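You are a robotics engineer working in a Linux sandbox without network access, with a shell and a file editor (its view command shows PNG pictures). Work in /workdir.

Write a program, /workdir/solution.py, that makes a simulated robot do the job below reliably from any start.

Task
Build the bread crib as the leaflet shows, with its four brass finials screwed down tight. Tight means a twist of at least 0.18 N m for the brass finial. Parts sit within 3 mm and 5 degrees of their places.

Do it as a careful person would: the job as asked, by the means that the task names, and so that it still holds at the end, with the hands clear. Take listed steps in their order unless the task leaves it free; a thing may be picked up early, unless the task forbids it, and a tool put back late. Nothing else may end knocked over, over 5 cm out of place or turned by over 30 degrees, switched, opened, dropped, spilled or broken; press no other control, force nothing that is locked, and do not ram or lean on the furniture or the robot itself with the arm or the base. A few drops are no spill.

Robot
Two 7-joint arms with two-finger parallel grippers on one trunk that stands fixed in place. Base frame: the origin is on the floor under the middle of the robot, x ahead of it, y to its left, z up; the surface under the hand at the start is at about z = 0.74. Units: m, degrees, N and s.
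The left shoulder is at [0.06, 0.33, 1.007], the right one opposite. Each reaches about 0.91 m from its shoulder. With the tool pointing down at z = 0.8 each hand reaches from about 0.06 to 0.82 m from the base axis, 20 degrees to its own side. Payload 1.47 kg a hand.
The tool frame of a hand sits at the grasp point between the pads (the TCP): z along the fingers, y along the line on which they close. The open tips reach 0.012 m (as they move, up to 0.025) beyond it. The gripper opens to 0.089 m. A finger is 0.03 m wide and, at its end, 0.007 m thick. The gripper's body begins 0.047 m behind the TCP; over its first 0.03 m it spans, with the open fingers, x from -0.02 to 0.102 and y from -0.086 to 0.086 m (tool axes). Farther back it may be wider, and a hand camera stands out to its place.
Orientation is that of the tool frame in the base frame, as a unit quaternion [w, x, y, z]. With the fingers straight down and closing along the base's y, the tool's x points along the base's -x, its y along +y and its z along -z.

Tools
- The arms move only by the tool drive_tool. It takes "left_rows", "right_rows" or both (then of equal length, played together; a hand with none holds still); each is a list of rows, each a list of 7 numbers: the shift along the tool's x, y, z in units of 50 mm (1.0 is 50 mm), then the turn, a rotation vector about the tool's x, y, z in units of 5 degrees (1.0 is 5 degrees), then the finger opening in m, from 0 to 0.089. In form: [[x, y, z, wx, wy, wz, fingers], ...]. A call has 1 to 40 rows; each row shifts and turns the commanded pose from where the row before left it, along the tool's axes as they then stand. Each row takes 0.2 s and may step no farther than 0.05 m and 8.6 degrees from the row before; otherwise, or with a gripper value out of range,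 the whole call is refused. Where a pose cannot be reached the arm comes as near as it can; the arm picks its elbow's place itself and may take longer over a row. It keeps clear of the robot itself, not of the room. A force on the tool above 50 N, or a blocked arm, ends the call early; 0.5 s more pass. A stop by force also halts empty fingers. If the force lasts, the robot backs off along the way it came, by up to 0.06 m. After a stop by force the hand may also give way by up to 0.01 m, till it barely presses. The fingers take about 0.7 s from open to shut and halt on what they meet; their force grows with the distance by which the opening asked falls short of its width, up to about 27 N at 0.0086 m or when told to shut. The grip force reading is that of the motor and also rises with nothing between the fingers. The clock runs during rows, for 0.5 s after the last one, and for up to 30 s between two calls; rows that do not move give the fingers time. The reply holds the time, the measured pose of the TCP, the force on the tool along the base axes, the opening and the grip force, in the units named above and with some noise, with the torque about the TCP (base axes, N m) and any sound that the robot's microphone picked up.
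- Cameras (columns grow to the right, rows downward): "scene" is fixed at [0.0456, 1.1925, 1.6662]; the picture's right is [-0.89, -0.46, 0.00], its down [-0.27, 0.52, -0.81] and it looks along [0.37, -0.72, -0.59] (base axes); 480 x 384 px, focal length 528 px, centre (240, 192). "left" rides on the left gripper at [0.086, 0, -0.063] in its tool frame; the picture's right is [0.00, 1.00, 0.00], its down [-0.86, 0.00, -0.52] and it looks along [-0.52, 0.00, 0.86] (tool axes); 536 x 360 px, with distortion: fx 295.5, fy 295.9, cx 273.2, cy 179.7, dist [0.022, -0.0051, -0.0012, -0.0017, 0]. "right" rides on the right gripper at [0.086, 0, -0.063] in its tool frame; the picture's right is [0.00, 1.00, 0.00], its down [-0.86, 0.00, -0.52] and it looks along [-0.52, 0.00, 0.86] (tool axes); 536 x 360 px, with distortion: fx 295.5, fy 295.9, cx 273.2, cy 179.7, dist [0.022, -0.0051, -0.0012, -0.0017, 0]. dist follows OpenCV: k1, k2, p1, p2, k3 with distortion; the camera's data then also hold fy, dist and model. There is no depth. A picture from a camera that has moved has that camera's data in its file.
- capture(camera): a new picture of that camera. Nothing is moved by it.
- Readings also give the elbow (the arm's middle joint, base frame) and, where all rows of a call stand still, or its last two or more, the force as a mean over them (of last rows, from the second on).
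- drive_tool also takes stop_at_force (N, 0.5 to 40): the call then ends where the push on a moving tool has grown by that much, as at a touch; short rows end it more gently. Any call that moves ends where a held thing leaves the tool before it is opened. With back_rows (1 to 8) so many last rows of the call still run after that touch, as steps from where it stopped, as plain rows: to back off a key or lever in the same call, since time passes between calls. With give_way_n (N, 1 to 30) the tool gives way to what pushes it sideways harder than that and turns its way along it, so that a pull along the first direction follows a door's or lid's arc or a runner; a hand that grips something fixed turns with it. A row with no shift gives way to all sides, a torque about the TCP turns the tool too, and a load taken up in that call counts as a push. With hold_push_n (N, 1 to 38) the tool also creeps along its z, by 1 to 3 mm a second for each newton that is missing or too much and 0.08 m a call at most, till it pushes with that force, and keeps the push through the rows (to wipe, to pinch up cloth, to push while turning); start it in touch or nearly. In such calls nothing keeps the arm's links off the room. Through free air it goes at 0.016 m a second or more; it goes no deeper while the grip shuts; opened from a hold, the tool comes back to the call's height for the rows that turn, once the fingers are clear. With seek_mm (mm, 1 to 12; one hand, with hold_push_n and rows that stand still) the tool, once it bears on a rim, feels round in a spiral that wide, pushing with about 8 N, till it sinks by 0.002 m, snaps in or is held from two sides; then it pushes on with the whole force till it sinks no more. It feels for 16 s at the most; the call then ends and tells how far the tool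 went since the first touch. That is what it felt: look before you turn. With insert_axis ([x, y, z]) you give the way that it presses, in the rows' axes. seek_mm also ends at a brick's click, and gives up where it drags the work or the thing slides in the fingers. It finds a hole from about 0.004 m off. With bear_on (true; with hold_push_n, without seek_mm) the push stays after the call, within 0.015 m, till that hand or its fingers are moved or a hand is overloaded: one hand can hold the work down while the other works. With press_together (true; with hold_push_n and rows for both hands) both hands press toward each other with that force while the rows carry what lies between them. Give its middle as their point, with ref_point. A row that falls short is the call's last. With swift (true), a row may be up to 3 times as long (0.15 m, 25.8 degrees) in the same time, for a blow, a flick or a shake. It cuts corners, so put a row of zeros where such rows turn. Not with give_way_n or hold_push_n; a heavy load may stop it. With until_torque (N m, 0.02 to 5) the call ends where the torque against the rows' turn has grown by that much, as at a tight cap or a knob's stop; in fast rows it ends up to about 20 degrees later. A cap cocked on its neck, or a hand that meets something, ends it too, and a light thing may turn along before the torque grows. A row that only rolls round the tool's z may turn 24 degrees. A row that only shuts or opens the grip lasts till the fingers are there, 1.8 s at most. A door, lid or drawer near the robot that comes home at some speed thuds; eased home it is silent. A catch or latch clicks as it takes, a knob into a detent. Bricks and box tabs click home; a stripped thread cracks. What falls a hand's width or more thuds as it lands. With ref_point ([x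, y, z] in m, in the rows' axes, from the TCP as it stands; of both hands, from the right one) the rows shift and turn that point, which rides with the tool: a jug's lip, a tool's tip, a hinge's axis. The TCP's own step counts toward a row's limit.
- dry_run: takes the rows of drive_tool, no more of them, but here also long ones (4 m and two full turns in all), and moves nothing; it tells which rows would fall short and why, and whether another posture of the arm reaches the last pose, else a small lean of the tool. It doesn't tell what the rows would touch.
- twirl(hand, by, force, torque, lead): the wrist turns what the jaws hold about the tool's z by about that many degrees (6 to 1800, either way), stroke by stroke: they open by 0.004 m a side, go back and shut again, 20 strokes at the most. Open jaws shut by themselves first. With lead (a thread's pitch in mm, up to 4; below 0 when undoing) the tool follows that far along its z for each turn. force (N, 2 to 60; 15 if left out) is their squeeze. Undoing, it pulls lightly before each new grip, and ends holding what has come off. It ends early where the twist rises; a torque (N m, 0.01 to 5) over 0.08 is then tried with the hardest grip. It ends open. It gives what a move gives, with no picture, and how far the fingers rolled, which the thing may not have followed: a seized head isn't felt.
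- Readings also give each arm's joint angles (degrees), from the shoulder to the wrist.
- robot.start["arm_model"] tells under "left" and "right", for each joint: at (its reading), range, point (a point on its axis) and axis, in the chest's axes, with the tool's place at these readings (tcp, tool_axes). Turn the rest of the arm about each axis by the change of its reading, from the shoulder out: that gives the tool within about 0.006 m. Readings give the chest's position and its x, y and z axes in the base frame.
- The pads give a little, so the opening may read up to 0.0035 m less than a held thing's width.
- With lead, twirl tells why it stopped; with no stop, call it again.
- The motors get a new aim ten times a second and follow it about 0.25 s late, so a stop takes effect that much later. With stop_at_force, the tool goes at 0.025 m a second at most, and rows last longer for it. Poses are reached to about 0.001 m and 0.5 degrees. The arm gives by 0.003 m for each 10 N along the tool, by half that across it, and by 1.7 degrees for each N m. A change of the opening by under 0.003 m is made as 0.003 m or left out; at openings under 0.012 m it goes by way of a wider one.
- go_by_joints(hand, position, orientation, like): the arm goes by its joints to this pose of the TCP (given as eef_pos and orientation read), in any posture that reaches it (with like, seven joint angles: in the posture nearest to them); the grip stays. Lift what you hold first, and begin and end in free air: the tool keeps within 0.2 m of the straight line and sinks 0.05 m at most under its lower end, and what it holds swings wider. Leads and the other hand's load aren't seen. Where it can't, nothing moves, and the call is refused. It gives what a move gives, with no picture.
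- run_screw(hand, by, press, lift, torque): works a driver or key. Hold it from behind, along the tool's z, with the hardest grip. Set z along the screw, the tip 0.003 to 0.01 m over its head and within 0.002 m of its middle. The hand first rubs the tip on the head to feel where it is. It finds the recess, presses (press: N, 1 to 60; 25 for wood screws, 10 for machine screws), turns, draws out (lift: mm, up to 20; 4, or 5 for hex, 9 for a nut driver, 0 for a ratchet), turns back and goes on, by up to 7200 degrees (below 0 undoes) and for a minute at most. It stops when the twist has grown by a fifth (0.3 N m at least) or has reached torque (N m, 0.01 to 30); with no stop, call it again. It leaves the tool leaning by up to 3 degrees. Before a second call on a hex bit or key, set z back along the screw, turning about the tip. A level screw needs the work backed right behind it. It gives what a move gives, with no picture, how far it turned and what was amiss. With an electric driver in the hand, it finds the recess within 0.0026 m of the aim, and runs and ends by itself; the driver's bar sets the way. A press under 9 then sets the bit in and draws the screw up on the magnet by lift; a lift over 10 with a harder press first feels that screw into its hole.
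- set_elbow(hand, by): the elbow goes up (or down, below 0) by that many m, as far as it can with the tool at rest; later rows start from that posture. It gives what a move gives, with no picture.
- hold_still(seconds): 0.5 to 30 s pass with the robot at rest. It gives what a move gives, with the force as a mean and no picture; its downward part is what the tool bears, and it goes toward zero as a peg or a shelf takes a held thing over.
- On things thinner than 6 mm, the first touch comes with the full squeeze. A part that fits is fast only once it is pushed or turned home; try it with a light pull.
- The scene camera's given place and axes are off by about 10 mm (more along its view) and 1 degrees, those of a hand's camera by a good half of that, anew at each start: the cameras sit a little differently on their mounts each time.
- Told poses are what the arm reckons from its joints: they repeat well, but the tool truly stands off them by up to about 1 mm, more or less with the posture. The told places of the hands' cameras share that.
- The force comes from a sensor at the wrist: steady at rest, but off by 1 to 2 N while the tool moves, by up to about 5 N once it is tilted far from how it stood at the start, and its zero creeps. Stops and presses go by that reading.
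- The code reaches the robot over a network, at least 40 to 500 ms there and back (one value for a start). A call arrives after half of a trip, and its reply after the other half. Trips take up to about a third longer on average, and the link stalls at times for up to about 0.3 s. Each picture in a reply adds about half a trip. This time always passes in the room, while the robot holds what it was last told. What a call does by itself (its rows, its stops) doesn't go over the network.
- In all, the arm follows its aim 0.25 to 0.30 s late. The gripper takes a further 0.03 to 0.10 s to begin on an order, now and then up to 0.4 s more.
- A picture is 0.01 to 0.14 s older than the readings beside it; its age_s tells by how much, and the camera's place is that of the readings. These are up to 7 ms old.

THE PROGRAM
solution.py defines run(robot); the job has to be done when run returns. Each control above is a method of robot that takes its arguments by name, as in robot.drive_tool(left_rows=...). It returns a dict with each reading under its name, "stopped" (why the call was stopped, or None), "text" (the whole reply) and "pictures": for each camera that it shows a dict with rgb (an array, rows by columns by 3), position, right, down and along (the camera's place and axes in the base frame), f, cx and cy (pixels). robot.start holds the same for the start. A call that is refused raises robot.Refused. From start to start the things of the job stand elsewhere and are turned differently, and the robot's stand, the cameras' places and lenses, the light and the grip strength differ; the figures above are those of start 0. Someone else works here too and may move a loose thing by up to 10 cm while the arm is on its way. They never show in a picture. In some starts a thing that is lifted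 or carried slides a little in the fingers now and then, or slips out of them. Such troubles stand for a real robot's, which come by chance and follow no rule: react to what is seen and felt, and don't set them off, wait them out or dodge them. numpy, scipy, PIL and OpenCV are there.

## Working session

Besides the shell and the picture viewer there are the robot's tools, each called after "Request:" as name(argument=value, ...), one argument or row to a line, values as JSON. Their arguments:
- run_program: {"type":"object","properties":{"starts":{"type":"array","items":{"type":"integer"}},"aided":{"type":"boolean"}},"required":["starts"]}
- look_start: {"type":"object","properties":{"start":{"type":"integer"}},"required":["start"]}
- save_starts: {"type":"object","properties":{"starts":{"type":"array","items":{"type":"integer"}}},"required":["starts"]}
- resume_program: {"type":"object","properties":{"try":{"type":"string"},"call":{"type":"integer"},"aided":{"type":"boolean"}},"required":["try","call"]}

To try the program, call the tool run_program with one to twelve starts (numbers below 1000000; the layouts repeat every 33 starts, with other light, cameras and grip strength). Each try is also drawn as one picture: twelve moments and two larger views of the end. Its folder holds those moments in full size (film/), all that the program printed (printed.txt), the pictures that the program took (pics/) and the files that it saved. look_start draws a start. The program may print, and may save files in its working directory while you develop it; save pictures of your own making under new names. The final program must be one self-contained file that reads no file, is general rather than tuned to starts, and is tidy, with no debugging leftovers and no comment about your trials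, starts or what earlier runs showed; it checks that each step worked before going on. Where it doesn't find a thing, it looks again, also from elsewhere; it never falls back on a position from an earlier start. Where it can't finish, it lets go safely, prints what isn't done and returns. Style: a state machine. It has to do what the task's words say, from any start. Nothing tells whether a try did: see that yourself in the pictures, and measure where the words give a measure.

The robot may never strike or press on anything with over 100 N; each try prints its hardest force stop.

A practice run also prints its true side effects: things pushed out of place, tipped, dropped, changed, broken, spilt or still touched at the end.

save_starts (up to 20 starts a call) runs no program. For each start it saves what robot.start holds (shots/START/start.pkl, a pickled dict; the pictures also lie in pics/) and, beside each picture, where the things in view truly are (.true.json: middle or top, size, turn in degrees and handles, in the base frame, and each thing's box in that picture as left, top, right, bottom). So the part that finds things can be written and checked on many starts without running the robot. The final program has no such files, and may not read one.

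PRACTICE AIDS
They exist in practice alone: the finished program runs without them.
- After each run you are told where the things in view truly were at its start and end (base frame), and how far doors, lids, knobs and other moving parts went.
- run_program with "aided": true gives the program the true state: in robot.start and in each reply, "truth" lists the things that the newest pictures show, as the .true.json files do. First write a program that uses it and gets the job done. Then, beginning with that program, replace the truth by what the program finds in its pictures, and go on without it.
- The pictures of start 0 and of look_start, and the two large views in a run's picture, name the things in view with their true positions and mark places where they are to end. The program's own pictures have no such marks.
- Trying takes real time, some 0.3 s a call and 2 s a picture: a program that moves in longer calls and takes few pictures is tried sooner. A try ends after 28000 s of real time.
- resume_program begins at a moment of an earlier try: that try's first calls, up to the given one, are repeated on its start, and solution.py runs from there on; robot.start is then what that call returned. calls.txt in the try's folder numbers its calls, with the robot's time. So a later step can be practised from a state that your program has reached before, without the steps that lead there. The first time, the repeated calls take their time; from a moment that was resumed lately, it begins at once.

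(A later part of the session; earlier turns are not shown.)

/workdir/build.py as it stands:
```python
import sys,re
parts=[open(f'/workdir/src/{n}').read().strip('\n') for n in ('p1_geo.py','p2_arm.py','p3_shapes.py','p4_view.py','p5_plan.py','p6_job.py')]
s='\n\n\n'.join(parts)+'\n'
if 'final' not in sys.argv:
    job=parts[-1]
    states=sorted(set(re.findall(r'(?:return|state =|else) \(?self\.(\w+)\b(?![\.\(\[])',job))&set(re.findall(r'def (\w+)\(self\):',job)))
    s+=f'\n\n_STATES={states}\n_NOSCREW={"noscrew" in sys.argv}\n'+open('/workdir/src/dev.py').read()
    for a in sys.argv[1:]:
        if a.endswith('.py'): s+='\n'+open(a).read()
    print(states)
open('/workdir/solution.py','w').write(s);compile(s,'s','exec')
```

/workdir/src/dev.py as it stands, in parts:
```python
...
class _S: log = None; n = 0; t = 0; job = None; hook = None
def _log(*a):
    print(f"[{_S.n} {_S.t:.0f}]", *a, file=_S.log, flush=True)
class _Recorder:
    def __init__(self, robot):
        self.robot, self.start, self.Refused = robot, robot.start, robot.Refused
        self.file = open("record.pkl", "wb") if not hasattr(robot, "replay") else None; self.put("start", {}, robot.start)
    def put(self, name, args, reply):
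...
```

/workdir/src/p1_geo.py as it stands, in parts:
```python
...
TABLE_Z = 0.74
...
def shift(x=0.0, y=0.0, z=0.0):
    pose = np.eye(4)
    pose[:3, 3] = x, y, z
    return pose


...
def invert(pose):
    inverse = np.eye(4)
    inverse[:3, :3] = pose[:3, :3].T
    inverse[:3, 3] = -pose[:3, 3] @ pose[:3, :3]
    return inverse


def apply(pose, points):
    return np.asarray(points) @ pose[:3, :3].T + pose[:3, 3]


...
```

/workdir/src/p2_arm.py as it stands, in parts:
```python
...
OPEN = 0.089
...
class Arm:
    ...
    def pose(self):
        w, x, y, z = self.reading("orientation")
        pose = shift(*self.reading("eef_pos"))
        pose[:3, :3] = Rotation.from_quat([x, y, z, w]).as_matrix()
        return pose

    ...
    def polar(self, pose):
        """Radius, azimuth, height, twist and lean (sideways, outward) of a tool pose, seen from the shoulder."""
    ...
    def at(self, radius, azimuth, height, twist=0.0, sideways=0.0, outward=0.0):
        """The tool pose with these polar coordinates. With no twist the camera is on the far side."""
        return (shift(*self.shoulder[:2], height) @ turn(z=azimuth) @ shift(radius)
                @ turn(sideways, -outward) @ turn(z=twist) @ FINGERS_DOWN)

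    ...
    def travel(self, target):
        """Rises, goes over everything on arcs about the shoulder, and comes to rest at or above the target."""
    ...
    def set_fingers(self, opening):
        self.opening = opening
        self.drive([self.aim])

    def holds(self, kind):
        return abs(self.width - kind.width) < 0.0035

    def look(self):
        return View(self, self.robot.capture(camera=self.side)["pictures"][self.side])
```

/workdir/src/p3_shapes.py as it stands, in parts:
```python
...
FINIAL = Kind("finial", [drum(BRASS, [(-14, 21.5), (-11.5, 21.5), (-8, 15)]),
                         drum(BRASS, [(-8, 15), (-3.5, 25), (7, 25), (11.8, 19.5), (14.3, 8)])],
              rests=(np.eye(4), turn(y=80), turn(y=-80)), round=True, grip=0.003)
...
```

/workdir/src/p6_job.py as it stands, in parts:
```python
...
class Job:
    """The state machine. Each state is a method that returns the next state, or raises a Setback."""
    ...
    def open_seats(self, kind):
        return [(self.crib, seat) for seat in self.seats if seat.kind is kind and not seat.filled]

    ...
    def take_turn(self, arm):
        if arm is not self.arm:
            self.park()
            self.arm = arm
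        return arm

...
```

View /workdir/runs/019_start11/film.png

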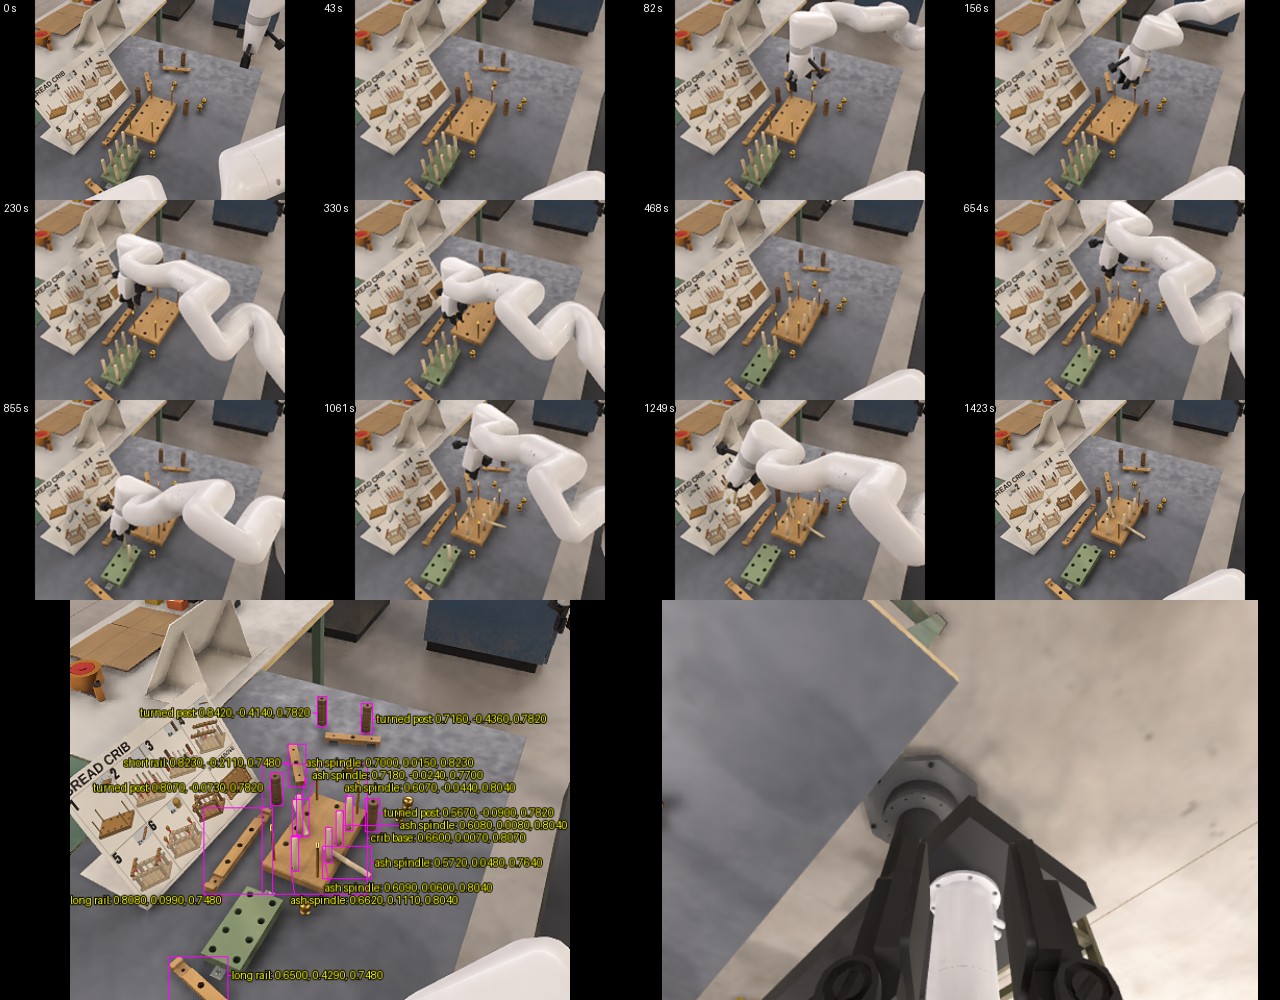

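```bash
cd /workdir && sed -i 's/if not hasattr(robot, "replay") else None/if type(robot).__name__ != "Replay" else None/' src/dev.py; cat > lg.py <<'E'
import sys,re
# one line a carried part
for run in sys.argv[1:]:
    print('==',run);cur=''
    for l in open(f'runs/{run}/log.txt'):
        l=l.rstrip();m=re.match(r'\[(\d+) (\d+)\] +(.*)',l);n,t,b=m.groups();b=re.sub(r'\s+',' ',b).replace('[ ','[').replace(' ]',']')
        if b.startswith('->') and ' None ' in b:
            print(cur);w=b.split();cur=f'{n} {w[1][0]} {w[2][:4]}'
        elif b.startswith('->'): cur+=' SPARE' if 'SPARE' in b else ''
        elif b.startswith('fit held'):
            m=re.search(r'(\d\.\d\d) \[(\S+) (\S+) (\S+)\] \[(\S+) (\S+) (\S+)\]',b);cur+=' H%s(%s,%s,p%s)'%(m[1][1:],m[2],m[4],m[6])
        elif b.startswith('fit base'): pass
        elif b.startswith('fit'):
            m=re.search(r'(\d\.\d\d) \[(\S+) (\S+)',b);cur+=' f'+m[1][1:]+('(%s,%s)'%(m[2],m[3]) if max(abs(float(m[2])),abs(float(m[3])))>2 else '') if len(cur)<200 else ''
        elif b.startswith('lower True'): cur+=' T'+b.split()[3]
        elif b.startswith('drive_tool'): cur+=' <'+b[10:150]+'>'
        elif b.startswith(('!!','twirl','set_elbow')): cur+=' '+b[:70] if len(cur)<400 else ''
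    print(cur)
E
python lg.py 019_start1 019_start3 019_start5 019_start8 | cut -c1-330
```

```text
== 019_start1
 f.88 f.83 f.89 f.75 f.97 f.75 f.98 f.77
50 l spin f.92 H.67(2.1,1.5,p-1.7) H.04(-0.2,0.,p0.7) T-1.8 f.89
62 l spin f.44 H.67(0.3,-1.1,p0.2) H.19(-0.7,-0.6,p0.9) T1.2 f.87
76 l spin f.95 H.64(1.1,-0.6,p-0.5) H.76(1.3,2.5,p0.4) T-2.5 f.89
88 l spin f.89 H.69(1.,-0.5,p0.6) H.14(-0.4,0.2,p0.) T0.4 f.87
100 l spin f.95 H.65(1.4,-0.8,p-0.) H.12(0.1,0.8,p1.3) T-0.3 f.87
112 l spin f.95 H.73(1.6,-0.5,p0.2) H.09(0.5,0.9,p-0.3) T-0.1 f.88
124 l spin f.95 H.67(2.1,-0.1,p0.2) H.12(0.3,0.2,p0.5) T-0.7 f.90
136 l spin f.95 H.31(2.5,0.1,p0.1) H.06(-0.2,-0.3,p0.2) T-0.3 f.84
148 l post f.92 H.70(-0.6,-0.7,p0.6) H.71(-0.2,-0.5,p-0.2) T0.8 f.77
160 r post f.95 H.77(-0.4,-0.6,p0.7) H.75(-0.2,0.1,p0.4) T0.1 f.92
173 r post f.95 H.72(-1.,-0.3,p1.3) H.77(-0.2,0.1,p0.2) f.90
187 r post f.94 H.53(-0.5,-0.8,p-0.2) H.69(0.2,-0.7,p-0.3) T1.4 f.89
199 l long f.99 H.85(-0.4,-1.8,p0.3) H.69(0.4,-0.4,p0.3) T1.7 f.98
213 l long f.98 H.56(0.2,5.,p-0.8) H.68(0.1,0.3,p0.6) T10.9 < stopped in row 3 (left hand): it sank and bears again, or is held from two sides; the commanded pose is now the measured one [] {}> T1.8 f.97
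227 r shor f.99 H.74(0.5,-1.5,p0.2) H.72(0.3,-0.4,p0.2) T0.6 f.84
240 r shor f.95 H.67(0.,-1.8,p-0.) H.74(-0.3,-0.,p0.) T0.0 f.90
252 l fini f.80 H.40(-0.5,-0.4,p-0.2) H.48(-1.4,-1.6,p0.2) T5.8
264 r fini f.77 H.32(0.3,0.2,p0.1) H.36(0.7,-1.1,p0.3) T6.4
277 r fini f.79 SPARE H.51(1.2,-2.9,p0.1) H.53(0.6,-0.7,p0.2) T3.2 f.83
289 r fini f.82 H.36(0.4,-0.3,p0.2) H.50(1.4,-2.8,p0.8) T12.6 < stopped in row 3 (right hand): it sank and bears again, or is held from two sides; the commanded pose is now the measured one [] {}> T7.3
302 l fini f.98 SPARE H.15(-0.3,-1.7,p0.1) H.30(2.1,-1.8,p0.4) T4.5 f.98
315 r fini f.77 H.52(2.5,-1.8,p0.7) H.51(0.8,-1.,p0.2) T11.0 < stopped in row 3 (right hand): it sank and bears again, or is held from two sides; the commanded pose is now the measured one [] {}> T7.5
== 019_start3
 f.95 f.94 f.89 f.91 f.97 f.84 f.96 f.95
50 l spin f.95 H.69(0.3,-1.6,p0.9) H.26(1.,0.7,p0.1) T1.0 f.89
63 l spin f.95 H.64(0.9,-0.5,p-0.4) H.68(-0.,-0.6,p2.) T0.7 f.93
75 l spin f.95 H.56(0.1,0.2,p0.5) H.09(1.,0.5,p0.6) f.87
87 l spin f.95 H.65(1.,-1.1,p0.2) H.03(0.7,0.3,p0.6) T-0.1 f.90
99 l spin f.95 H.64(1.6,0.2,p0.5) H.31(0.1,-0.6,p0.7) T0.0 f.90
113 l spin f.95 H.76(3.2,0.8,p-1.8) H.29(0.6,0.3,p1.8) T-2.1 f.90
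125 l spin f.89 H.64(1.6,-0.5,p0.1) H.03(0.3,0.1,p-0.1) T0.3 f.92
137 l spin f.95 H.70(1.1,-0.4,p0.5) H.03(0.6,0.3,p0.2) T0.6 f.83
149 l post f.97 H.49(0.3,-1.,p-0.) H.69(0.3,0.,p-0.1) T1.3 f.77
161 l post f.92 H.63(-0.4,-1.3,p0.3) H.75(0.4,-0.5,p0.) T1.8 f.72
173 r post f.87 H.75(-0.6,-1.2,p1.2) H.76(-0.1,-0.1,p0.2) T0.6 f.87
189 l post f.66 H.59(-1.2,-2.,p0.4) H.59(0.1,-0.3,p-0.1) T1.7 f.72
202 l long f.99 H.84(-0.6,-2.9,p0.3) H.87(0.1,-0.3,p0.2) T1.4 f.95
214 l long f.99 H.87(0.3,-3.3,p0.9) H.89(-0.3,0.,p-0.2) T1.3 f.98
226 r shor f.99 H.58(2.,-4.,p0.1) H.68(-1.,0.3,p0.2) T1.0 f.97
240 r shor f.99 H.78(2.,-1.,p0.4) H.86(1.3,-0.5,p0.7) T9.7 < None [] {}> T0.2 f.00
254 r fini f.73 H.31(0.6,-2.7,p0.6) H.54(1.2,-1.7,p0.7) T13.3 < None [] {}> T4.3
268 r fini f.77 H.68(2.7,-3.2,p1.1) H.54(0.4,-0.3,p0.3) T13.3 < stopped in row 3 (right hand): it sank and bears again, or is held from two sides; the commanded pose is now the measured one [] {}> T8.3
282 r fini f.77 H.42(1.2,-1.7,p0.4) H.39(1.4,-1.5,p0.6) T10.1 < stopped in row 3 (right hand): it sank and bears again, or is held from two sides; the commanded pose is now the measured one [] {}> T6.9
296 r fini f.76 SPARE H.61(2.2,-3.2,p1.1) H.57(0.1,-0.2,p0.5) T3.7 f.73
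308 l fini f.81 H.44(0.5,-1.6,p0.2) H.44(0.4,-0.6,p0.1) T8.1
== 019_start5
 f.95(-0.2,-2.6) f.89(-0.2,-2.5) f.96(-0.1,-2.6) f.91(0.1,-2.3) f.92(-0.1,-2.4) f.97(0.,-2.3) f.94(0.,-2.6) f.96(0.2,-2.3)
50 l spin f.95 H.69(1.3,-0.9,p0.) H.06(0.8,0.7,p0.9) T-0.5 f.90
62 l spin f.95 H.77(1.8,0.6,p-1.3) H.19(1.1,0.8,p0.5) T-2.2 f.94
74 l spin f.95 H.75(2.8,1.5,p-1.1) H.10(0.9,-0.,p0.2) T-2.5 f.90
86 l spin f.95 H.81(1.,-1.4,p0.5) H.08(0.3,0.6,p0.2) T-0.2 f.88
98 l spin f.95 H.68(2.7,0.6,p-1.3) H.14(-0.1,-0.,p0.9) T-2.8 f.92
110 l spin f.95 H.75(1.3,0.1,p-0.2) H.15(-0.4,-1.7,p1.) T0.5 f.85
122 l spin f.88 H.71(0.6,-1.,p0.) H.12(0.6,0.,p0.7) T-0.4 f.83
134 l spin f.95 H.70(-0.2,-0.2,p0.3) H.08(0.2,-0.,p0.2) T-1.4 f.88
146 l post f.88 H.71(-0.5,-1.8,p0.8) H.66(-0.1,-0.4,p-0.1) T0.7 f.77
158 r post f.96 H.60(-0.1,0.3,p-0.) H.60(0.3,-0.2,p0.) T-0.5 f.92
173 r post f.95 H.69(-0.9,-1.6,p0.5) H.69(-0.1,0.,p-0.1) T-0.1 f.90
185 r post f.98 H.56(-0.3,-1.1,p0.7) H.65(-0.7,-0.1,p0.3) T-0.0 f.86
197 l long f.99 H.64(0.4,-3.,p0.4) H.63(0.2,-0.6,p-0.) T1.2 f.94
211 l long f.99 H.63(1.1,-1.1,p0.6) H.63(0.4,0.1,p0.) T10.2 < stopped in row 3 (left hand): it sank and bears again, or is held from two sides; the commanded pose is now the measured one [] {}> T0.8 f.84(-2.9,-0.)
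225 r shor f.99 H.64(-0.8,-0.9,p0.1) H.73(-0.3,0.2,p0.) T-0.5 f.97
238 l shor f.96 H.82(-0.3,-2.4,p0.5) H.83(-0.5,-0.2,p0.2) T17.1 < stopped in row 3 (left hand): it sank and bears again, or is held from two sides; the commanded pose is now the measured one [] {}> T1.2
253 l fini f.77 H.37(-0.6,-0.4,p0.3) H.56(1.5,-2.9,p0.4) T9.9
264 r fini f.70 H.43(1.5,-2.2,p0.7) H.54(0.6,-0.9,p0.4) T11.1 < stopped in row 3 (right hand): it sank and bears again, or is held from two sides; the commanded pose is now the measured one [] {}> T6.7
279 l fini f.77 H.32(-1.2,-1.1,p0.2) H.40(-0.1,-2.,p0.5) T7.1
293 r fini f.85 H.58(0.8,-2.5,p0.6) H.52(0.2,-0.7,p-0.) T13.1 < stopped in row 3 (right hand): it sank and bears again, or is held from two sides; the commanded pose is now the measured one [] {}> T7.4
== 019_start8
 f.94 f.84 f.94 f.85 f.00 f.90 f.88 f.94
56 l spin f.95 H.92(0.3,0.1,p-0.4) H.29(0.1,0.,p0.8) T0.9 f.90
70 l spin f.95 H.68(0.2,0.2,p0.1) H.32(0.1,-0.1,p0.5) T0.9 f.92
82 l spin f.95 H.60(1.1,-0.1,p0.2) H.02(-0.1,0.1,p0.4) T1.2 f.83
94 l spin f.95 H.67(-0.2,-0.7,p0.2) H.06(0.2,0.7,p0.2) T0.4 f.90
106 l spin f.95 H.67(-0.4,-0.4,p0.5) H.02(0.1,0.1,p0.4) T1.6 f.92
118 l spin f.95 H.72(0.3,0.9,p-0.3) H.39(-1.,-0.6,p0.9) T0.1 f.90
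130 l spin f.94 H.64(-0.,-0.7,p0.1) H.07(-0.4,-0.3,p0.4) T2.0 f.94
142 l spin f.91 H.90(0.1,0.2,p0.6) H.08(0.6,0.6,p0.2) T-0.5 f.85
154 l post f.96 H.77(0.,-0.1,p0.5) H.74(-0.1,-0.3,p-0.) T0.7 f.91
166 r post f.93 H.77(-0.2,0.1,p0.9) H.80(-0.5,0.2,p0.1) f.84
181 r post f.94 H.67(0.,0.2,p0.8) H.75(-0.2,0.4,p0.3) f.86
194 l post f.86 H.68(-0.6,-0.7,p0.6) H.71(0.9,-0.7,p-0.1) T1.3 f.80
208 l long f.99 H.83(-0.1,-1.3,p0.4) H.83(0.1,-0.4,p-0.) T1.2 f.98
220 l long f.99 H.85(-1.2,-1.7,p0.1) H.97(0.1,-0.2,p0.1) T1.0 f.98
232 l shor f.99 H.72(0.3,-0.4,p0.5) H.70(-0.1,-1.,p0.) T0.7 f.96
244 l shor f.99 H.68(0.1,3.3,p0.3) H.78(-0.3,0.2,p0.) T1.7 f.97
256 r fini f.82 H.47(2.7,-2.3,p0.6) H.41(0.5,-0.6,p0.1) T11.3 < stopped in row 3 (right hand): it sank and bears again, or is held from two sides; the commanded pose is now the measured one [] {}> T7.2
271 r fini f.77 H.57(0.5,-2.6,p0.4) H.55(0.1,-0.5,p0.2) T14.7 < stopped in row 3 (right hand): it sank and bears again, or is held from two sides; the commanded pose is now the measured one [] {}> T8.9
284 r fini f.77 SPARE H.53(1.6,-1.5,p0.5) H.47(0.4,-0.5,p0.3) T2.4 f.81
296 l fini f.79 H.52(1.5,-3.4,p0.8) H.39(0.1,-0.7,p0.3) T14.3 < stopped in row 3 (left hand): it sank and bears again, or is held from two sides; the commanded pose is now the measured one [] {}> T8.7
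311 r fini f.90 SPARE H.52(1.8,-1.6,p0.8) H.54(0.4,-0.7,p0.3) T2.3 f.80
324 l fini f.63 H.46(1.3,-3.7,p1.) H.43(0.5,-0.8,p0.1) T10.3 < stopped in row 3 (left hand): it sank and bears again, or is held from two sides; the commanded pose is now the measured one [] {}> T8.1
```

```bash
cd /workdir && cat > hack1.py <<'E'
# data collection: a look after the grasp; lost parts are skipped
_grasp = Job.grasp
def grasp(self):
    nxt = _grasp(self); a = self.arm
    m = invert(a.pose) @ self.part.pose
    hold = self.move.hold.copy(); hold[[0, 2], 3] = m[[0, 2], 3]; a.part.pose = hold
    a.look(); return nxt
Job.grasp = grasp
IN_HAND = (0.002, 0.0005, 0.0002, 0.3, 1.0, 0.3)
def recover(self):
    a = self.arm
    if a.part and not a.holds(a.part.kind):
        kind = a.part.kind; a.part = None
        _log("DROP", kind.name, a.pose[:3, 3] * 1000)
        a.set_fingers(0.05)
        p = a.pose[:3, 3]
        r, az = a.polar(a.pose)[:2]
        for arm in (a, [b for b in self.arms if b is not a][0]):
            for tw, out in [(-140, 0), (-70, 12), (0, 35), (70, 12), (140, 0)]:
                tool = arm.at(*arm.polar(shift(*p))[:2], 1.02, tw, outward=out)
                eye, ray = apply(tool, (0.086, 0, -0.063)), tool[:3, :3] @ (-0.4, 0, 0.916)
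                seen = eye + ray * (TABLE_Z + 0.03 - eye[2]) / ray[2]
                tool = shift(*(p - seen)[:2]) @ tool
                if abs(arm.polar(tool)[1]) < 60:
                    self.take_turn(arm).travel(tool); arm.look()
        host, seat = self.move.goal
        if host is not self.crib: seat = self.open_seats(kind)[0][1]
        self.seats.remove(seat) if kind is not FINIAL or len([s for s in self.seats if s.kind is FINIAL]) > 1 else None
        _S.drops = getattr(_S, "drops", 0) + 1
        return self.choose if _S.drops < 5 else self.finish
    self.setbacks += 4
    if not a.part: a.set_fingers(min(a.width + 0.012, OPEN))
    return self.choose if a.part else self.survey
Job.recover = recover
_carry = Job.carry
E
python build.py noscrew hack1.py
```

```text
['align', 'approach', 'carry', 'choose', 'finish', 'give_up', 'grasp', 'insert', 'inspect', 'pull', 'recover', 'regrip', 'release', 'screw', 'survey', 'tighten']
```

Request:
run_program(
  starts=[0,2,11,12,13,14,15,16,17,18,19,20],
  aided=true,
)

```text
start 0: the program ran to its end; ended at 1000 s after 376 calls; force stops 0; side effects: none; picture: runs/020_start0/film.png
truly, at the start (base frame, m): crib base middle [0.442, 0.164, 0.807], turned -179.0 degrees; ash spindle middle [0.564, 0.499, 0.804], turned -90.0 degrees; ash spindle middle [0.564, 0.453, 0.804], turned -90.0 degrees; ash spindle middle [0.564, 0.407, 0.804], turned -90.0 degrees; ash spindle middle [0.564, 0.361, 0.804], turned -90.0 degrees; ash spindle middle [0.616, 0.499, 0.804], turned -90.0 degrees; ash spindle middle [0.616, 0.453, 0.804], turned -90.0 degrees; ash spindle middle [0.616, 0.407, 0.804], turned -90.0 degrees; ash spindle middle [0.616, 0.361, 0.804], turned -90.0 degrees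; turned post middle [0.587, -0.206, 0.782], turned -158.0 degrees; turned post middle [0.632, -0.002, 0.782], turned 61.0 degrees; turned post middle [0.549, -0.358, 0.782], turned -52.0 degrees; turned post middle [0.622, 0.143, 0.782], turned 107.0 degrees; long rail middle [0.753, 0.54, 0.748], turned 109.0 degrees; short rail middle [0.783, 0.153, 0.748], turned 86.0 degrees; long rail middle [0.709, 0.187, 0.748], turned -85.0 degrees
truly, at the end (base frame, m): crib base middle [0.442, 0.16, 0.807], turned 180.0 degrees; ash spindle middle [0.494, 0.108, 0.804], turned 179.0 degrees; ash spindle middle [0.442, 0.108, 0.804], turned 179.0 degrees; ash spindle middle [0.442, 0.212, 0.804], turned -123.0 degrees; ash spindle middle [0.494, 0.212, 0.804], turned -120.0 degrees; ash spindle middle [0.546, 0.16, 0.804], turned 150.0 degrees; ash spindle middle [0.39, 0.109, 0.804], turned 45.0 degrees; ash spindle middle [0.338, 0.161, 0.804], turned 89.0 degrees; turned post middle [0.529, -0.155, 0.753], turned -132.0 degrees; turned post middle [0.546, 0.108, 0.806], turned 49.0 degrees; turned post middle [0.339, 0.213, 0.806], turned 77.0 degrees; turned post middle [0.546, 0.212, 0.806], turned 176.0 degrees; long rail middle [0.442, 0.108, 0.848], turned 179.0 degrees; short rail middle [0.338, 0.161, 0.853], turned 89.0 degrees; long rail middle [0.443, 0.212, 0.856], turned 0.0 degrees; short rail middle [0.546, 0.159, 0.859], turned 89.0 degrees
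carry: stopped in row 4 (right hand): the held thing left the tool; the commanded pose is now the measured one
grasp: the fingers did not close on the finial
The crib is built and its finials are tight.
real 833 cpu 44 sim 999.5

start 2: the program ran to its end; ended at 1024 s after 376 calls; force stops 0; side effects: none; picture: runs/020_start2/film.png
truly, at the start (base frame, m): crib base middle [0.51, 0.149, 0.807], turned -94.0 degrees; ash spindle middle [0.564, 0.449, 0.804], turned -90.0 degrees; ash spindle middle [0.564, 0.403, 0.804], turned -90.0 degrees; ash spindle middle [0.564, 0.357, 0.804], turned -90.0 degrees; ash spindle middle [0.564, 0.311, 0.804], turned -90.0 degrees; ash spindle middle [0.616, 0.449, 0.804], turned -90.0 degrees; ash spindle middle [0.616, 0.403, 0.804], turned -90.0 degrees; ash spindle middle [0.616, 0.357, 0.804], turned -90.0 degrees; ash spindle middle [0.616, 0.311, 0.804], turned -90.0 degrees; turned post middle [0.601, -0.113, 0.782], turned 99.0 degrees; turned post middle [0.729, 0.05, 0.782], turned 79.0 degrees; turned post middle [0.451, -0.067, 0.782], turned 64.0 degrees; turned post middle [0.587, -0.2, 0.782], turned -59.0 degrees; long rail middle [0.701, 0.295, 0.748], turned -85.0 degrees; short rail middle [0.659, 0.02, 0.748], turned -87.0 degrees; long rail middle [0.771, 0.278, 0.748], turned -90.0 degrees
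truly, at the end (base frame, m): crib base middle [0.512, 0.143, 0.807], turned -95.0 degrees; ash spindle middle [0.56, 0.087, 0.804], turned 144.0 degrees; ash spindle middle [0.568, 0.19, 0.804], turned -95.0 degrees; ash spindle middle [0.456, 0.095, 0.804], turned 106.0 degrees; ash spindle middle [0.461, 0.147, 0.804], turned 146.0 degrees; ash spindle middle [0.564, 0.139, 0.804], turned -156.0 degrees; ash spindle middle [0.504, 0.039, 0.804], turned 166.0 degrees; ash spindle middle [0.521, 0.246, 0.804], turned -138.0 degrees; ash spindle middle [0.465, 0.199, 0.804], turned -5.0 degrees; turned post middle [0.555, 0.035, 0.806], turned 75.0 degrees; turned post middle [0.469, 0.25, 0.806], turned 165.0 degrees; turned post middle [0.573, 0.243, 0.806], turned 148.0 degrees; turned post middle [0.452, 0.044, 0.806], turned -105.0 degrees; long rail middle [0.564, 0.139, 0.856], turned -95.0 degrees; short rail middle [0.52, 0.247, 0.856], turned -4.0 degrees; long rail middle [0.46, 0.147, 0.856], turned -95.0 degrees
approach: something is in the way at the finial
The crib is built and its finials are tight.
real 951 cpu 54 sim 1024.2

start 11: the program ran to its end; ended at 1256 s after 480 calls; force stops 0; side effects: none; picture: runs/020_start11/film.png
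truly, at the start (base frame, m): crib base middle [0.691, 0.011, 0.807], turned -90.0 degrees; ash spindle middle [0.664, 0.349, 0.804], turned -90.0 degrees; ash spindle middle [0.664, 0.303, 0.804], turned -90.0 degrees; ash spindle middle [0.664, 0.257, 0.804], turned -90.0 degrees; ash spindle middle [0.664, 0.211, 0.804], turned -90.0 degrees; ash spindle middle [0.716, 0.349, 0.804], turned -90.0 degrees; ash spindle middle [0.716, 0.303, 0.804], turned -90.0 degrees; ash spindle middle [0.716, 0.257, 0.804], turned -90.0 degrees; ash spindle middle [0.716, 0.211, 0.804], turned -90.0 degrees; turned post middle [0.842, -0.414, 0.782], turned -61.0 degrees; turned post middle [0.807, -0.073, 0.782], turned 14.0 degrees; turned post middle [0.716, -0.436, 0.782], turned -170.0 degrees; turned post middle [0.567, -0.09, 0.782], turned 113.0 degrees; long rail middle [0.808, 0.099, 0.748], turned -90.0 degrees; short rail middle [0.823, -0.211, 0.748], turned -55.0 degrees; long rail middle [0.65, 0.429, 0.748], turned 164.0 degrees
truly, at the end (base frame, m): crib base middle [0.659, 0.007, 0.807], turned -91.0 degrees; ash spindle middle [0.606, -0.044, 0.804], turned 91.0 degrees; ash spindle middle [0.658, -0.097, 0.804], turned -110.0 degrees; ash spindle middle [0.711, 0.006, 0.804], turned -91.0 degrees; ash spindle middle [0.607, 0.06, 0.804], turned -1.0 degrees; ash spindle middle [0.66, 0.111, 0.804], turned -60.0 degrees; ash spindle middle [0.711, 0.058, 0.804], turned -61.0 degrees; ash spindle middle [0.71, -0.046, 0.804], turned 179.0 degrees; turned post middle [0.71, -0.098, 0.806], turned -50.0 degrees; turned post middle [0.712, 0.11, 0.806], turned -47.0 degrees; turned post middle [0.605, -0.096, 0.806], turned 150.0 degrees; turned post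 middle [0.608, 0.111, 0.806], turned -178.0 degrees; long rail middle [0.711, 0.006, 0.856], turned -91.0 degrees; short rail middle [0.794, -0.213, 0.748], turned -68.0 degrees; long rail middle [0.607, 0.007, 0.856], turned 89.0 degrees; short rail middle [0.658, -0.097, 0.856], turned 179.0 degrees
carry: stopped in row 23 (left hand): the held thing left the tool; the commanded pose is now the measured one
grasp: the fingers did not close on the short rail
carry: stopped in row 7 (right hand): the held thing left the tool; the commanded pose is now the measured one
The crib is built and its finials are tight.
real 969 cpu 72 sim 1255.7

start 12: the program ran to its end; ended at 855 s after 339 calls; force stops 0; side effects: none; picture: runs/020_start12/film.png
truly, at the start (base frame, m): crib base middle [0.482, -0.002, 0.807], turned -19.0 degrees; ash spindle middle [0.564, 0.299, 0.804], turned -90.0 degrees; ash spindle middle [0.564, 0.253, 0.804], turned -90.0 degrees; ash spindle middle [0.564, 0.207, 0.804], turned -90.0 degrees; ash spindle middle [0.564, 0.161, 0.804], turned -90.0 degrees; ash spindle middle [0.616, 0.299, 0.804], turned -90.0 degrees; ash spindle middle [0.616, 0.253, 0.804], turned -90.0 degrees; ash spindle middle [0.616, 0.207, 0.804], turned -90.0 degrees; ash spindle middle [0.616, 0.161, 0.804], turned -90.0 degrees; turned post middle [0.672, -0.397, 0.782], turned -68.0 degrees; turned post middle [0.727, -0.209, 0.782], turned -82.0 degrees; turned post middle [0.484, -0.209, 0.782], turned 18.0 degrees; turned post middle [0.485, -0.275, 0.782], turned -169.0 degrees; long rail middle [0.69, 0.152, 0.748], turned 80.0 degrees; short rail middle [0.614, -0.27, 0.748], turned 43.0 degrees; long rail middle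 [0.758, 0.071, 0.748], turned -92.0 degrees
truly, at the end (base frame, m): crib base middle [0.479, -0.003, 0.807], turned -20.0 degrees; ash spindle middle [0.51, -0.07, 0.804], turned -140.0 degrees; ash spindle middle [0.461, -0.052, 0.804], turned -128.0 degrees; ash spindle middle [0.545, 0.028, 0.804], turned -71.0 degrees; ash spindle middle [0.496, 0.046, 0.804], turned -60.0 degrees; ash spindle middle [0.577, -0.039, 0.804], turned -165.0 degrees; ash spindle middle [0.412, -0.034, 0.804], turned 99.0 degrees; ash spindle middle [0.381, 0.032, 0.804], turned 130.0 degrees; ash spindle middle [0.448, 0.063, 0.804], turned -60.0 degrees; turned post middle [0.594, 0.01, 0.806], turned -49.0 degrees; turned post middle [0.399, 0.081, 0.806], turned 29.0 degrees; turned post middle [0.559, -0.087, 0.806], turned 18.0 degrees; turned post middle [0.364, -0.017, 0.806], turned -58.0 degrees; long rail middle [0.496, 0.045, 0.856], turned 160.0 degrees; short rail middle [0.576, -0.039, 0.856], turned 70.0 degrees; long rail middle [0.461, -0.052, 0.856], turned -20.0 degrees
The crib is built and its finials are tight.
real 758 cpu 50 sim 855.0

start 13: the program ran to its end; ended at 996 s after 334 calls; force stops 0; side effects: none; picture: runs/020_start13/film.png
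truly, at the start (base frame, m): crib base middle [0.588, 0.028, 0.807], turned -94.0 degrees; ash spindle middle [0.564, 0.349, 0.804], turned -90.0 degrees; ash spindle middle [0.564, 0.303, 0.804], turned -90.0 degrees; ash spindle middle [0.564, 0.257, 0.804], turned -90.0 degrees; ash spindle middle [0.564, 0.211, 0.804], turned -90.0 degrees; ash spindle middle [0.616, 0.349, 0.804], turned -90.0 degrees; ash spindle middle [0.616, 0.303, 0.804], turned -90.0 degrees; ash spindle middle [0.616, 0.257, 0.804], turned -90.0 degrees; ash spindle middle [0.616, 0.211, 0.804], turned -90.0 degrees; turned post middle [0.781, -0.428, 0.782], turned 96.0 degrees; turned post middle [0.627, -0.209, 0.782], turned 13.0 degrees; turned post middle [0.449, -0.42, 0.782], turned 151.0 degrees; turned post middle [0.714, -0.301, 0.782], turned 126.0 degrees; long rail middle [0.713, 0.122, 0.748], turned -87.0 degrees; short rail middle [0.715, -0.112, 0.748], turned -91.0 degrees; long rail middle [0.772, 0.258, 0.748], turned -95.0 degrees
truly, at the end (base frame, m): crib base middle [0.588, 0.028, 0.807], turned -93.0 degrees; ash spindle middle [0.64, 0.025, 0.804], turned -163.0 degrees; ash spindle middle [0.536, 0.031, 0.804], turned 146.0 degrees; ash spindle middle [0.594, 0.132, 0.804], turned -54.0 degrees; ash spindle middle [0.533, -0.02, 0.804], turned 166.0 degrees; ash spindle middle [0.54, 0.083, 0.804], turned -5.0 degrees; ash spindle middle [0.637, -0.027, 0.804], turned -154.0 degrees; ash spindle middle [0.643, 0.077, 0.804], turned -33.0 degrees; ash spindle middle [0.582, -0.075, 0.804], turned -115.0 degrees; turned post middle [0.646, 0.128, 0.806], turned -177.0 degrees; turned post middle [0.53, -0.072, 0.806], turned -41.0 degrees; turned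 post middle [0.543, 0.135, 0.806], turned -84.0 degrees; turned post middle [0.634, -0.078, 0.806], turned 81.0 degrees; long rail middle [0.536, 0.032, 0.856], turned -93.0 degrees; short rail middle [0.583, -0.075, 0.856], turned 176.0 degrees; long rail middle [0.64, 0.025, 0.856], turned -93.0 degrees
The crib is built and its finials are tight.
real 865 cpu 52 sim 995.7

start 14: the program ran to its end; ended at 1008 s after 370 calls; force stops 0; side effects: none; picture: runs/020_start14/film.png
truly, at the start (base frame, m): crib base middle [0.554, 0.205, 0.807], turned 161.0 degrees; ash spindle middle [0.614, 0.499, 0.804], turned -90.0 degrees; ash spindle middle [0.614, 0.453, 0.804], turned -90.0 degrees; ash spindle middle [0.614, 0.407, 0.804], turned -90.0 degrees; ash spindle middle [0.614, 0.361, 0.804], turned -90.0 degrees; ash spindle middle [0.666, 0.499, 0.804], turned -90.0 degrees; ash spindle middle [0.666, 0.453, 0.804], turned -90.0 degrees; ash spindle middle [0.666, 0.407, 0.804], turned -90.0 degrees; ash spindle middle [0.666, 0.361, 0.804], turned -90.0 degrees; turned post middle [0.454, -0.128, 0.782], turned -128.0 degrees; turned post middle [0.517, -0.122, 0.782], turned 121.0 degrees; turned post middle [0.657, -0.026, 0.782], turned -13.0 degrees; turned post middle [0.586, -0.16, 0.782], turned -87.0 degrees; long rail middle [0.757, 0.309, 0.748], turned -88.0 degrees; short rail middle [0.753, 0.085, 0.748], turned -91.0 degrees; long rail middle [0.815, 0.292, 0.748], turned -89.0 degrees
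truly, at the end (base frame, m): crib base middle [0.554, 0.206, 0.807], turned 162.0 degrees; ash spindle middle [0.619, 0.238, 0.804], turned -139.0 degrees; ash spindle middle [0.57, 0.255, 0.804], turned -138.0 degrees; ash spindle middle [0.521, 0.271, 0.804], turned -21.0 degrees; ash spindle middle [0.488, 0.173, 0.804], turned 41.0 degrees; ash spindle middle [0.586, 0.14, 0.804], turned 161.0 degrees; ash spindle middle [0.537, 0.156, 0.804], turned 161.0 degrees; ash spindle middle [0.652, 0.173, 0.804], turned -109.0 degrees; ash spindle middle [0.455, 0.239, 0.804], turned -50.0 degrees; turned post middle [0.635, 0.124, 0.806], turned -148.0 degrees; turned post middle [0.472, 0.288, 0.806], turned -76.0 degrees; turned post middle [0.668, 0.222, 0.806], turned 48.0 degrees; turned post middle [0.439, 0.189, 0.806], turned -5.0 degrees; long rail middle [0.57, 0.254, 0.856], turned -18.0 degrees; short rail middle [0.652, 0.172, 0.856], turned 71.0 degrees; long rail middle [0.537, 0.156, 0.856], turned -19.0 degrees
carry: stopped in row 6 (left hand): the held thing left the tool; the commanded pose is now the measured one
The crib is built and its finials are tight.
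real 844 cpu 72 sim 1008.2

start 15: the program ran to its end; ended at 887 s after 353 calls; force stops 0; side effects: none; picture: runs/020_start15/film.png
truly, at the start (base frame, m): crib base middle [0.437, 0.163, 0.807], turned 12.0 degrees; ash spindle middle [0.564, 0.449, 0.804], turned -90.0 degrees; ash spindle middle [0.564, 0.403, 0.804], turned -90.0 degrees; ash spindle middle [0.564, 0.357, 0.804], turned -90.0 degrees; ash spindle middle [0.564, 0.311, 0.804], turned -90.0 degrees; ash spindle middle [0.616, 0.449, 0.804], turned -90.0 degrees; ash spindle middle [0.616, 0.403, 0.804], turned -90.0 degrees; ash spindle middle [0.616, 0.357, 0.804], turned -90.0 degrees; ash spindle middle [0.616, 0.311, 0.804], turned -90.0 degrees; turned post middle [0.535, -0.203, 0.782], turned 156.0 degrees; turned post middle [0.553, -0.359, 0.782], turned 88.0 degrees; turned post middle [0.391, -0.191, 0.782], turned -47.0 degrees; turned post middle [0.728, -0.258, 0.782], turned 38.0 degrees; long rail middle [0.696, 0.173, 0.748], turned -85.0 degrees; short rail middle [0.636, -0.061, 0.748], turned -171.0 degrees; long rail middle [0.767, 0.233, 0.748], turned 94.0 degrees
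truly, at the end (base frame, m): crib base middle [0.437, 0.163, 0.807], turned 11.0 degrees; ash spindle middle [0.498, 0.122, 0.804], turned -169.0 degrees; ash spindle middle [0.539, 0.184, 0.804], turned 170.0 degrees; ash spindle middle [0.427, 0.214, 0.804], turned -112.0 degrees; ash spindle middle [0.376, 0.203, 0.804], turned 124.0 degrees; ash spindle middle [0.478, 0.224, 0.804], turned -110.0 degrees; ash spindle middle [0.447, 0.112, 0.804], turned -171.0 degrees; ash spindle middle [0.396, 0.102, 0.804], turned 69.0 degrees; ash spindle middle [0.335, 0.142, 0.804], turned 161.0 degrees; turned post middle [0.346, 0.092, 0.806], turned -61.0 degrees; turned post middle [0.325, 0.193, 0.806], turned -121.0 degrees; turned post middle [0.549, 0.133, 0.806], turned -16.0 degrees; turned post middle [0.529, 0.234, 0.806], turned 36.0 degrees; long rail middle [0.427, 0.214, 0.856], turned 11.0 degrees; short rail middle [0.539, 0.183, 0.856], turned 101.0 degrees; long rail middle [0.448, 0.112, 0.856], turned -169.0 degrees
grasp: the fingers did not close on the finial
The crib is built and its finials are tight.
real 749 cpu 46 sim 887.1

start 16: the program ran to its end; ended at 1254 s after 441 calls; force stops 0; side effects: none; picture: runs/020_start16/film.png
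truly, at the start (base frame, m): crib base middle [0.595, 0.0, 0.807], turned -90.0 degrees; ash spindle middle [0.564, 0.349, 0.804], turned -90.0 degrees; ash spindle middle [0.564, 0.303, 0.804], turned -90.0 degrees; ash spindle middle [0.564, 0.257, 0.804], turned -90.0 degrees; ash spindle middle [0.564, 0.211, 0.804], turned -90.0 degrees; ash spindle middle [0.616, 0.349, 0.804], turned -90.0 degrees; ash spindle middle [0.616, 0.303, 0.804], turned -90.0 degrees; ash spindle middle [0.616, 0.257, 0.804], turned -90.0 degrees; ash spindle middle [0.616, 0.211, 0.804], turned -90.0 degrees; turned post middle [0.561, -0.311, 0.782], turned -165.0 degrees; turned post middle [0.602, -0.479, 0.782], turned -126.0 degrees; turned post middle [0.643, -0.362, 0.782], turned -165.0 degrees; turned post middle [0.414, -0.264, 0.782], turned 156.0 degrees; long rail middle [0.704, 0.125, 0.748], turned -91.0 degrees; short rail middle [0.555, -0.204, 0.748], turned 16.0 degrees; long rail middle [0.772, 0.136, 0.748], turned -88.0 degrees
truly, at the end (base frame, m): crib base middle [0.604, 0.005, 0.807], turned -86.0 degrees; ash spindle middle [0.656, 0.01, 0.804], turned -154.0 degrees; ash spindle middle [0.653, 0.062, 0.804], turned -19.0 degrees; ash spindle middle [0.611, -0.098, 0.804], turned -118.0 degrees; ash spindle middle [0.597, 0.109, 0.804], turned -49.0 degrees; ash spindle middle [0.66, -0.042, 0.804], turned 140.0 degrees; ash spindle middle [0.556, -0.05, 0.804], turned 163.0 degrees; ash spindle middle [0.549, 0.054, 0.804], turned 5.0 degrees; ash spindle middle [0.552, 0.002, 0.804], turned 161.0 degrees; turned post middle [0.663, -0.094, 0.806], turned 150.0 degrees; turned post middle [0.559, -0.102, 0.806], turned -152.0 degrees; turned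 post middle [0.546, 0.105, 0.806], turned 51.0 degrees; turned post middle [0.65, 0.112, 0.806], turned -101.0 degrees; long rail middle [0.553, 0.002, 0.856], turned -86.0 degrees; short rail middle [0.611, -0.098, 0.855], turned 4.0 degrees; long rail middle [0.653, 0.063, 0.861], turned -86.0 degrees
align: the base is not where it was
The crib is built and its finials are tight.
real 1588 cpu 87 sim 1253.5

start 17: the program ran to its end; ended at 1117 s after 442 calls; force stops 0; side effects: none; picture: runs/020_start17/film.png
truly, at the start (base frame, m): crib base middle [0.497, 0.051, 0.807], turned 101.0 degrees; ash spindle middle [0.614, 0.349, 0.804], turned -90.0 degrees; ash spindle middle [0.614, 0.303, 0.804], turned -90.0 degrees; ash spindle middle [0.614, 0.257, 0.804], turned -90.0 degrees; ash spindle middle [0.614, 0.211, 0.804], turned -90.0 degrees; ash spindle middle [0.666, 0.349, 0.804], turned -90.0 degrees; ash spindle middle [0.666, 0.303, 0.804], turned -90.0 degrees; ash spindle middle [0.666, 0.257, 0.804], turned -90.0 degrees; ash spindle middle [0.666, 0.211, 0.804], turned -90.0 degrees; turned post middle [0.551, -0.245, 0.782], turned -62.0 degrees; turned post middle [0.868, -0.268, 0.782], turned -15.0 degrees; turned post middle [0.497, -0.298, 0.782], turned -102.0 degrees; turned post middle [0.789, -0.282, 0.782], turned -76.0 degrees; long rail middle [0.764, 0.189, 0.748], turned -91.0 degrees; short rail middle [0.642, -0.19, 0.748], turned -78.0 degrees; long rail middle [0.828, 0.141, 0.748], turned -86.0 degrees
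truly, at the end (base frame, m): crib base middle [0.499, 0.049, 0.807], turned 98.0 degrees; ash spindle middle [0.543, 0.108, 0.804], turned -15.0 degrees; ash spindle middle [0.484, 0.152, 0.804], turned -36.0 degrees; ash spindle middle [0.551, 0.056, 0.804], turned -82.0 degrees; ash spindle middle [0.514, -0.054, 0.804], turned -105.0 degrees; turned post middle [0.565, -0.046, 0.806], turned -95.0 degrees; turned post middle [0.463, -0.062, 0.806], turned -85.0 degrees; turned post middle [0.483, -0.138, 0.753], turned -134.0 degrees; turned post middle [0.433, 0.145, 0.806], turned 1.0 degrees; long rail middle [0.55, 0.056, 0.849], turned -82.0 degrees; short rail middle [0.514, -0.054, 0.857], turned -171.0 degrees; long rail middle [0.448, 0.041, 0.856], turned -82.0 degrees; short rail middle [0.484, 0.152, 0.852], turned 8.0 degrees; brass finial middle [0.462, -0.061, 0.884], turned -96.0 degrees; brass finial middle [0.754, -0.537, 0.753], turned 10.0 degrees; brass finial middle [0.565, -0.047, 0.884], turned -62.0 degrees
carry: stopped in row 15 (right hand): the held thing left the tool; the commanded pose is now the measured one
approach: something is in the way at the finial
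approach: something is in the way at the finial
carry: stopped in row 6 (right hand): the held thing left the tool; the commanded pose is now the measured one
The crib is built and its finials are tight.
real 915 cpu 71 sim 1116.5

start 18: the program ran to its end; ended at 926 s after 334 calls; force stops 0; side effects: none; picture: runs/020_start18/film.png
truly, at the start (base frame, m): crib base middle [0.64, 0.014, 0.807], turned -90.0 degrees; ash spindle middle [0.614, 0.349, 0.804], turned -90.0 degrees; ash spindle middle [0.614, 0.303, 0.804], turned -90.0 degrees; ash spindle middle [0.614, 0.257, 0.804], turned -90.0 degrees; ash spindle middle [0.614, 0.211, 0.804], turned -90.0 degrees; ash spindle middle [0.666, 0.349, 0.804], turned -90.0 degrees; ash spindle middle [0.666, 0.303, 0.804], turned -90.0 degrees; ash spindle middle [0.666, 0.257, 0.804], turned -90.0 degrees; ash spindle middle [0.666, 0.211, 0.804], turned -90.0 degrees; turned post middle [0.69, -0.428, 0.782], turned 180.0 degrees; turned post middle [0.896, -0.311, 0.782], turned 94.0 degrees; turned post middle [0.679, -0.314, 0.782], turned -157.0 degrees; turned post middle [0.512, -0.458, 0.782], turned -76.0 degrees; long rail middle [0.76, 0.094, 0.748], turned 91.0 degrees; short rail middle [0.756, -0.206, 0.748], turned -120.0 degrees; long rail middle [0.815, 0.155, 0.748], turned -88.0 degrees
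truly, at the end (base frame, m): crib base middle [0.64, 0.013, 0.807], turned -91.0 degrees; ash spindle middle [0.641, 0.117, 0.804], turned -61.0 degrees; ash spindle middle [0.692, -0.039, 0.804], turned -151.0 degrees; ash spindle middle [0.692, 0.013, 0.804], turned -141.0 degrees; ash spindle middle [0.588, -0.038, 0.804], turned 89.0 degrees; ash spindle middle [0.589, 0.013, 0.804], turned 140.0 degrees; ash spindle middle [0.589, 0.066, 0.804], turned 0.0 degrees; ash spindle middle [0.64, -0.091, 0.804], turned -111.0 degrees; turned post middle [0.691, -0.092, 0.806], turned 122.0 degrees; turned post middle [0.693, 0.117, 0.806], turned 94.0 degrees; turned post middle [0.588, -0.09, 0.806], turned 160.0 degrees; turned post middle [0.59, 0.117, 0.806], turned 15.0 degrees; long rail middle [0.589, 0.013, 0.856], turned 90.0 degrees; short rail middle [0.642, 0.117, 0.856], turned 179.0 degrees; long rail middle [0.693, 0.012, 0.856], turned -91.0 degrees; short rail middle [0.64, -0.091, 0.856], turned 0.0 degrees
The crib is built and its finials are tight.
real 848 cpu 68 sim 926.2

start 19: the program ran to its end; ended at 899 s after 326 calls; force stops 0; side effects: none; picture: runs/020_start19/film.png
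truly, at the start (base frame, m): crib base middle [0.44, 0.001, 0.807], turned 14.0 degrees; ash spindle middle [0.564, 0.299, 0.804], turned -90.0 degrees; ash spindle middle [0.564, 0.253, 0.804], turned -90.0 degrees; ash spindle middle [0.564, 0.207, 0.804], turned -90.0 degrees; ash spindle middle [0.564, 0.161, 0.804], turned -90.0 degrees; ash spindle middle [0.616, 0.299, 0.804], turned -90.0 degrees; ash spindle middle [0.616, 0.253, 0.804], turned -90.0 degrees; ash spindle middle [0.616, 0.207, 0.804], turned -90.0 degrees; ash spindle middle [0.616, 0.161, 0.804], turned -90.0 degrees; turned post middle [0.469, -0.426, 0.782], turned 134.0 degrees; turned post middle [0.601, -0.278, 0.782], turned 50.0 degrees; turned post middle [0.606, -0.336, 0.782], turned -63.0 degrees; turned post middle [0.622, -0.198, 0.782], turned 115.0 degrees; long rail middle [0.716, 0.179, 0.748], turned -84.0 degrees; short rail middle [0.661, 0.059, 0.748], turned 90.0 degrees; long rail middle [0.773, 0.135, 0.748], turned -92.0 degrees
truly, at the end (base frame, m): crib base middle [0.434, -0.009, 0.807], turned 12.0 degrees; ash spindle middle [0.445, -0.059, 0.804], turned -107.0 degrees; ash spindle middle [0.474, 0.053, 0.804], turned -49.0 degrees; ash spindle middle [0.333, -0.03, 0.804], turned -178.0 degrees; ash spindle middle [0.496, -0.048, 0.804], turned -107.0 degrees; ash spindle middle [0.394, -0.07, 0.804], turned 133.0 degrees; ash spindle middle [0.424, 0.042, 0.804], turned -48.0 degrees; ash spindle middle [0.373, 0.031, 0.804], turned 124.0 degrees; turned post middle [0.344, -0.081, 0.806], turned -73.0 degrees; turned post middle [0.547, -0.037, 0.806], turned 23.0 degrees; turned post middle [0.525, 0.064, 0.806], turned -9.0 degrees; turned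 post middle [0.322, 0.02, 0.806], turned -102.0 degrees; long rail middle [0.423, 0.042, 0.856], turned 12.0 degrees; short rail middle [0.333, -0.031, 0.856], turned 102.0 degrees; long rail middle [0.445, -0.06, 0.856], turned 12.0 degrees; short rail middle [0.536, 0.013, 0.856], turned -78.0 degrees
The crib is built and its finials are tight.
real 848 cpu 41 sim 898.5

start 20: the program ran to its end; ended at 896 s after 340 calls; force stops 0; side effects: none; picture: runs/020_start20/film.png
truly, at the start (base frame, m): crib base middle [0.537, 0.011, 0.807], turned 173.0 degrees; ash spindle middle [0.564, 0.349, 0.804], turned -90.0 degrees; ash spindle middle [0.564, 0.303, 0.804], turned -90.0 degrees; ash spindle middle [0.564, 0.257, 0.804], turned -90.0 degrees; ash spindle middle [0.564, 0.211, 0.804], turned -90.0 degrees; ash spindle middle [0.616, 0.349, 0.804], turned -90.0 degrees; ash spindle middle [0.616, 0.303, 0.804], turned -90.0 degrees; ash spindle middle [0.616, 0.257, 0.804], turned -90.0 degrees; ash spindle middle [0.616, 0.211, 0.804], turned -90.0 degrees; turned post middle [0.703, 0.006, 0.782], turned -178.0 degrees; turned post middle [0.525, -0.356, 0.782], turned 120.0 degrees; turned post middle [0.567, -0.253, 0.782], turned 93.0 degrees; turned post middle [0.548, -0.188, 0.782], turned -157.0 degrees; long rail middle [0.701, 0.323, 0.748], turned 90.0 degrees; short rail middle [0.744, -0.377, 0.748], turned 78.0 degrees; long rail middle [0.764, 0.084, 0.748], turned -82.0 degrees
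truly, at the end (base frame, m): crib base middle [0.537, 0.011, 0.807], turned 172.0 degrees; ash spindle middle [0.582, -0.047, 0.804], turned 172.0 degrees; ash spindle middle [0.544, 0.062, 0.804], turned -73.0 degrees; ash spindle middle [0.493, 0.069, 0.804], turned -74.0 degrees; ash spindle middle [0.596, 0.055, 0.804], turned -133.0 degrees; ash spindle middle [0.64, -0.003, 0.804], turned -148.0 degrees; ash spindle middle [0.53, -0.04, 0.804], turned -128.0 degrees; ash spindle middle [0.478, -0.034, 0.804], turned 120.0 degrees; turned post middle [0.648, 0.048, 0.806], turned 174.0 degrees; turned post middle [0.59, -0.341, 0.753], turned 102.0 degrees; turned post middle [0.633, -0.054, 0.806], turned 46.0 degrees; turned post middle [0.427, -0.026, 0.806], turned -24.0 degrees; long rail middle [0.544, 0.062, 0.849], turned 172.0 degrees; short rail middle [0.434, 0.025, 0.853], turned 82.0 degrees; long rail middle [0.53, -0.04, 0.856], turned -8.0 degrees; short rail middle [0.64, -0.003, 0.857], turned -98.0 degrees
carry: stopped in row 4 (right hand): the held thing left the tool; the commanded pose is now the measured one
The crib is built and its finials are tight.
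real 717 cpu 42 sim 895.6
```

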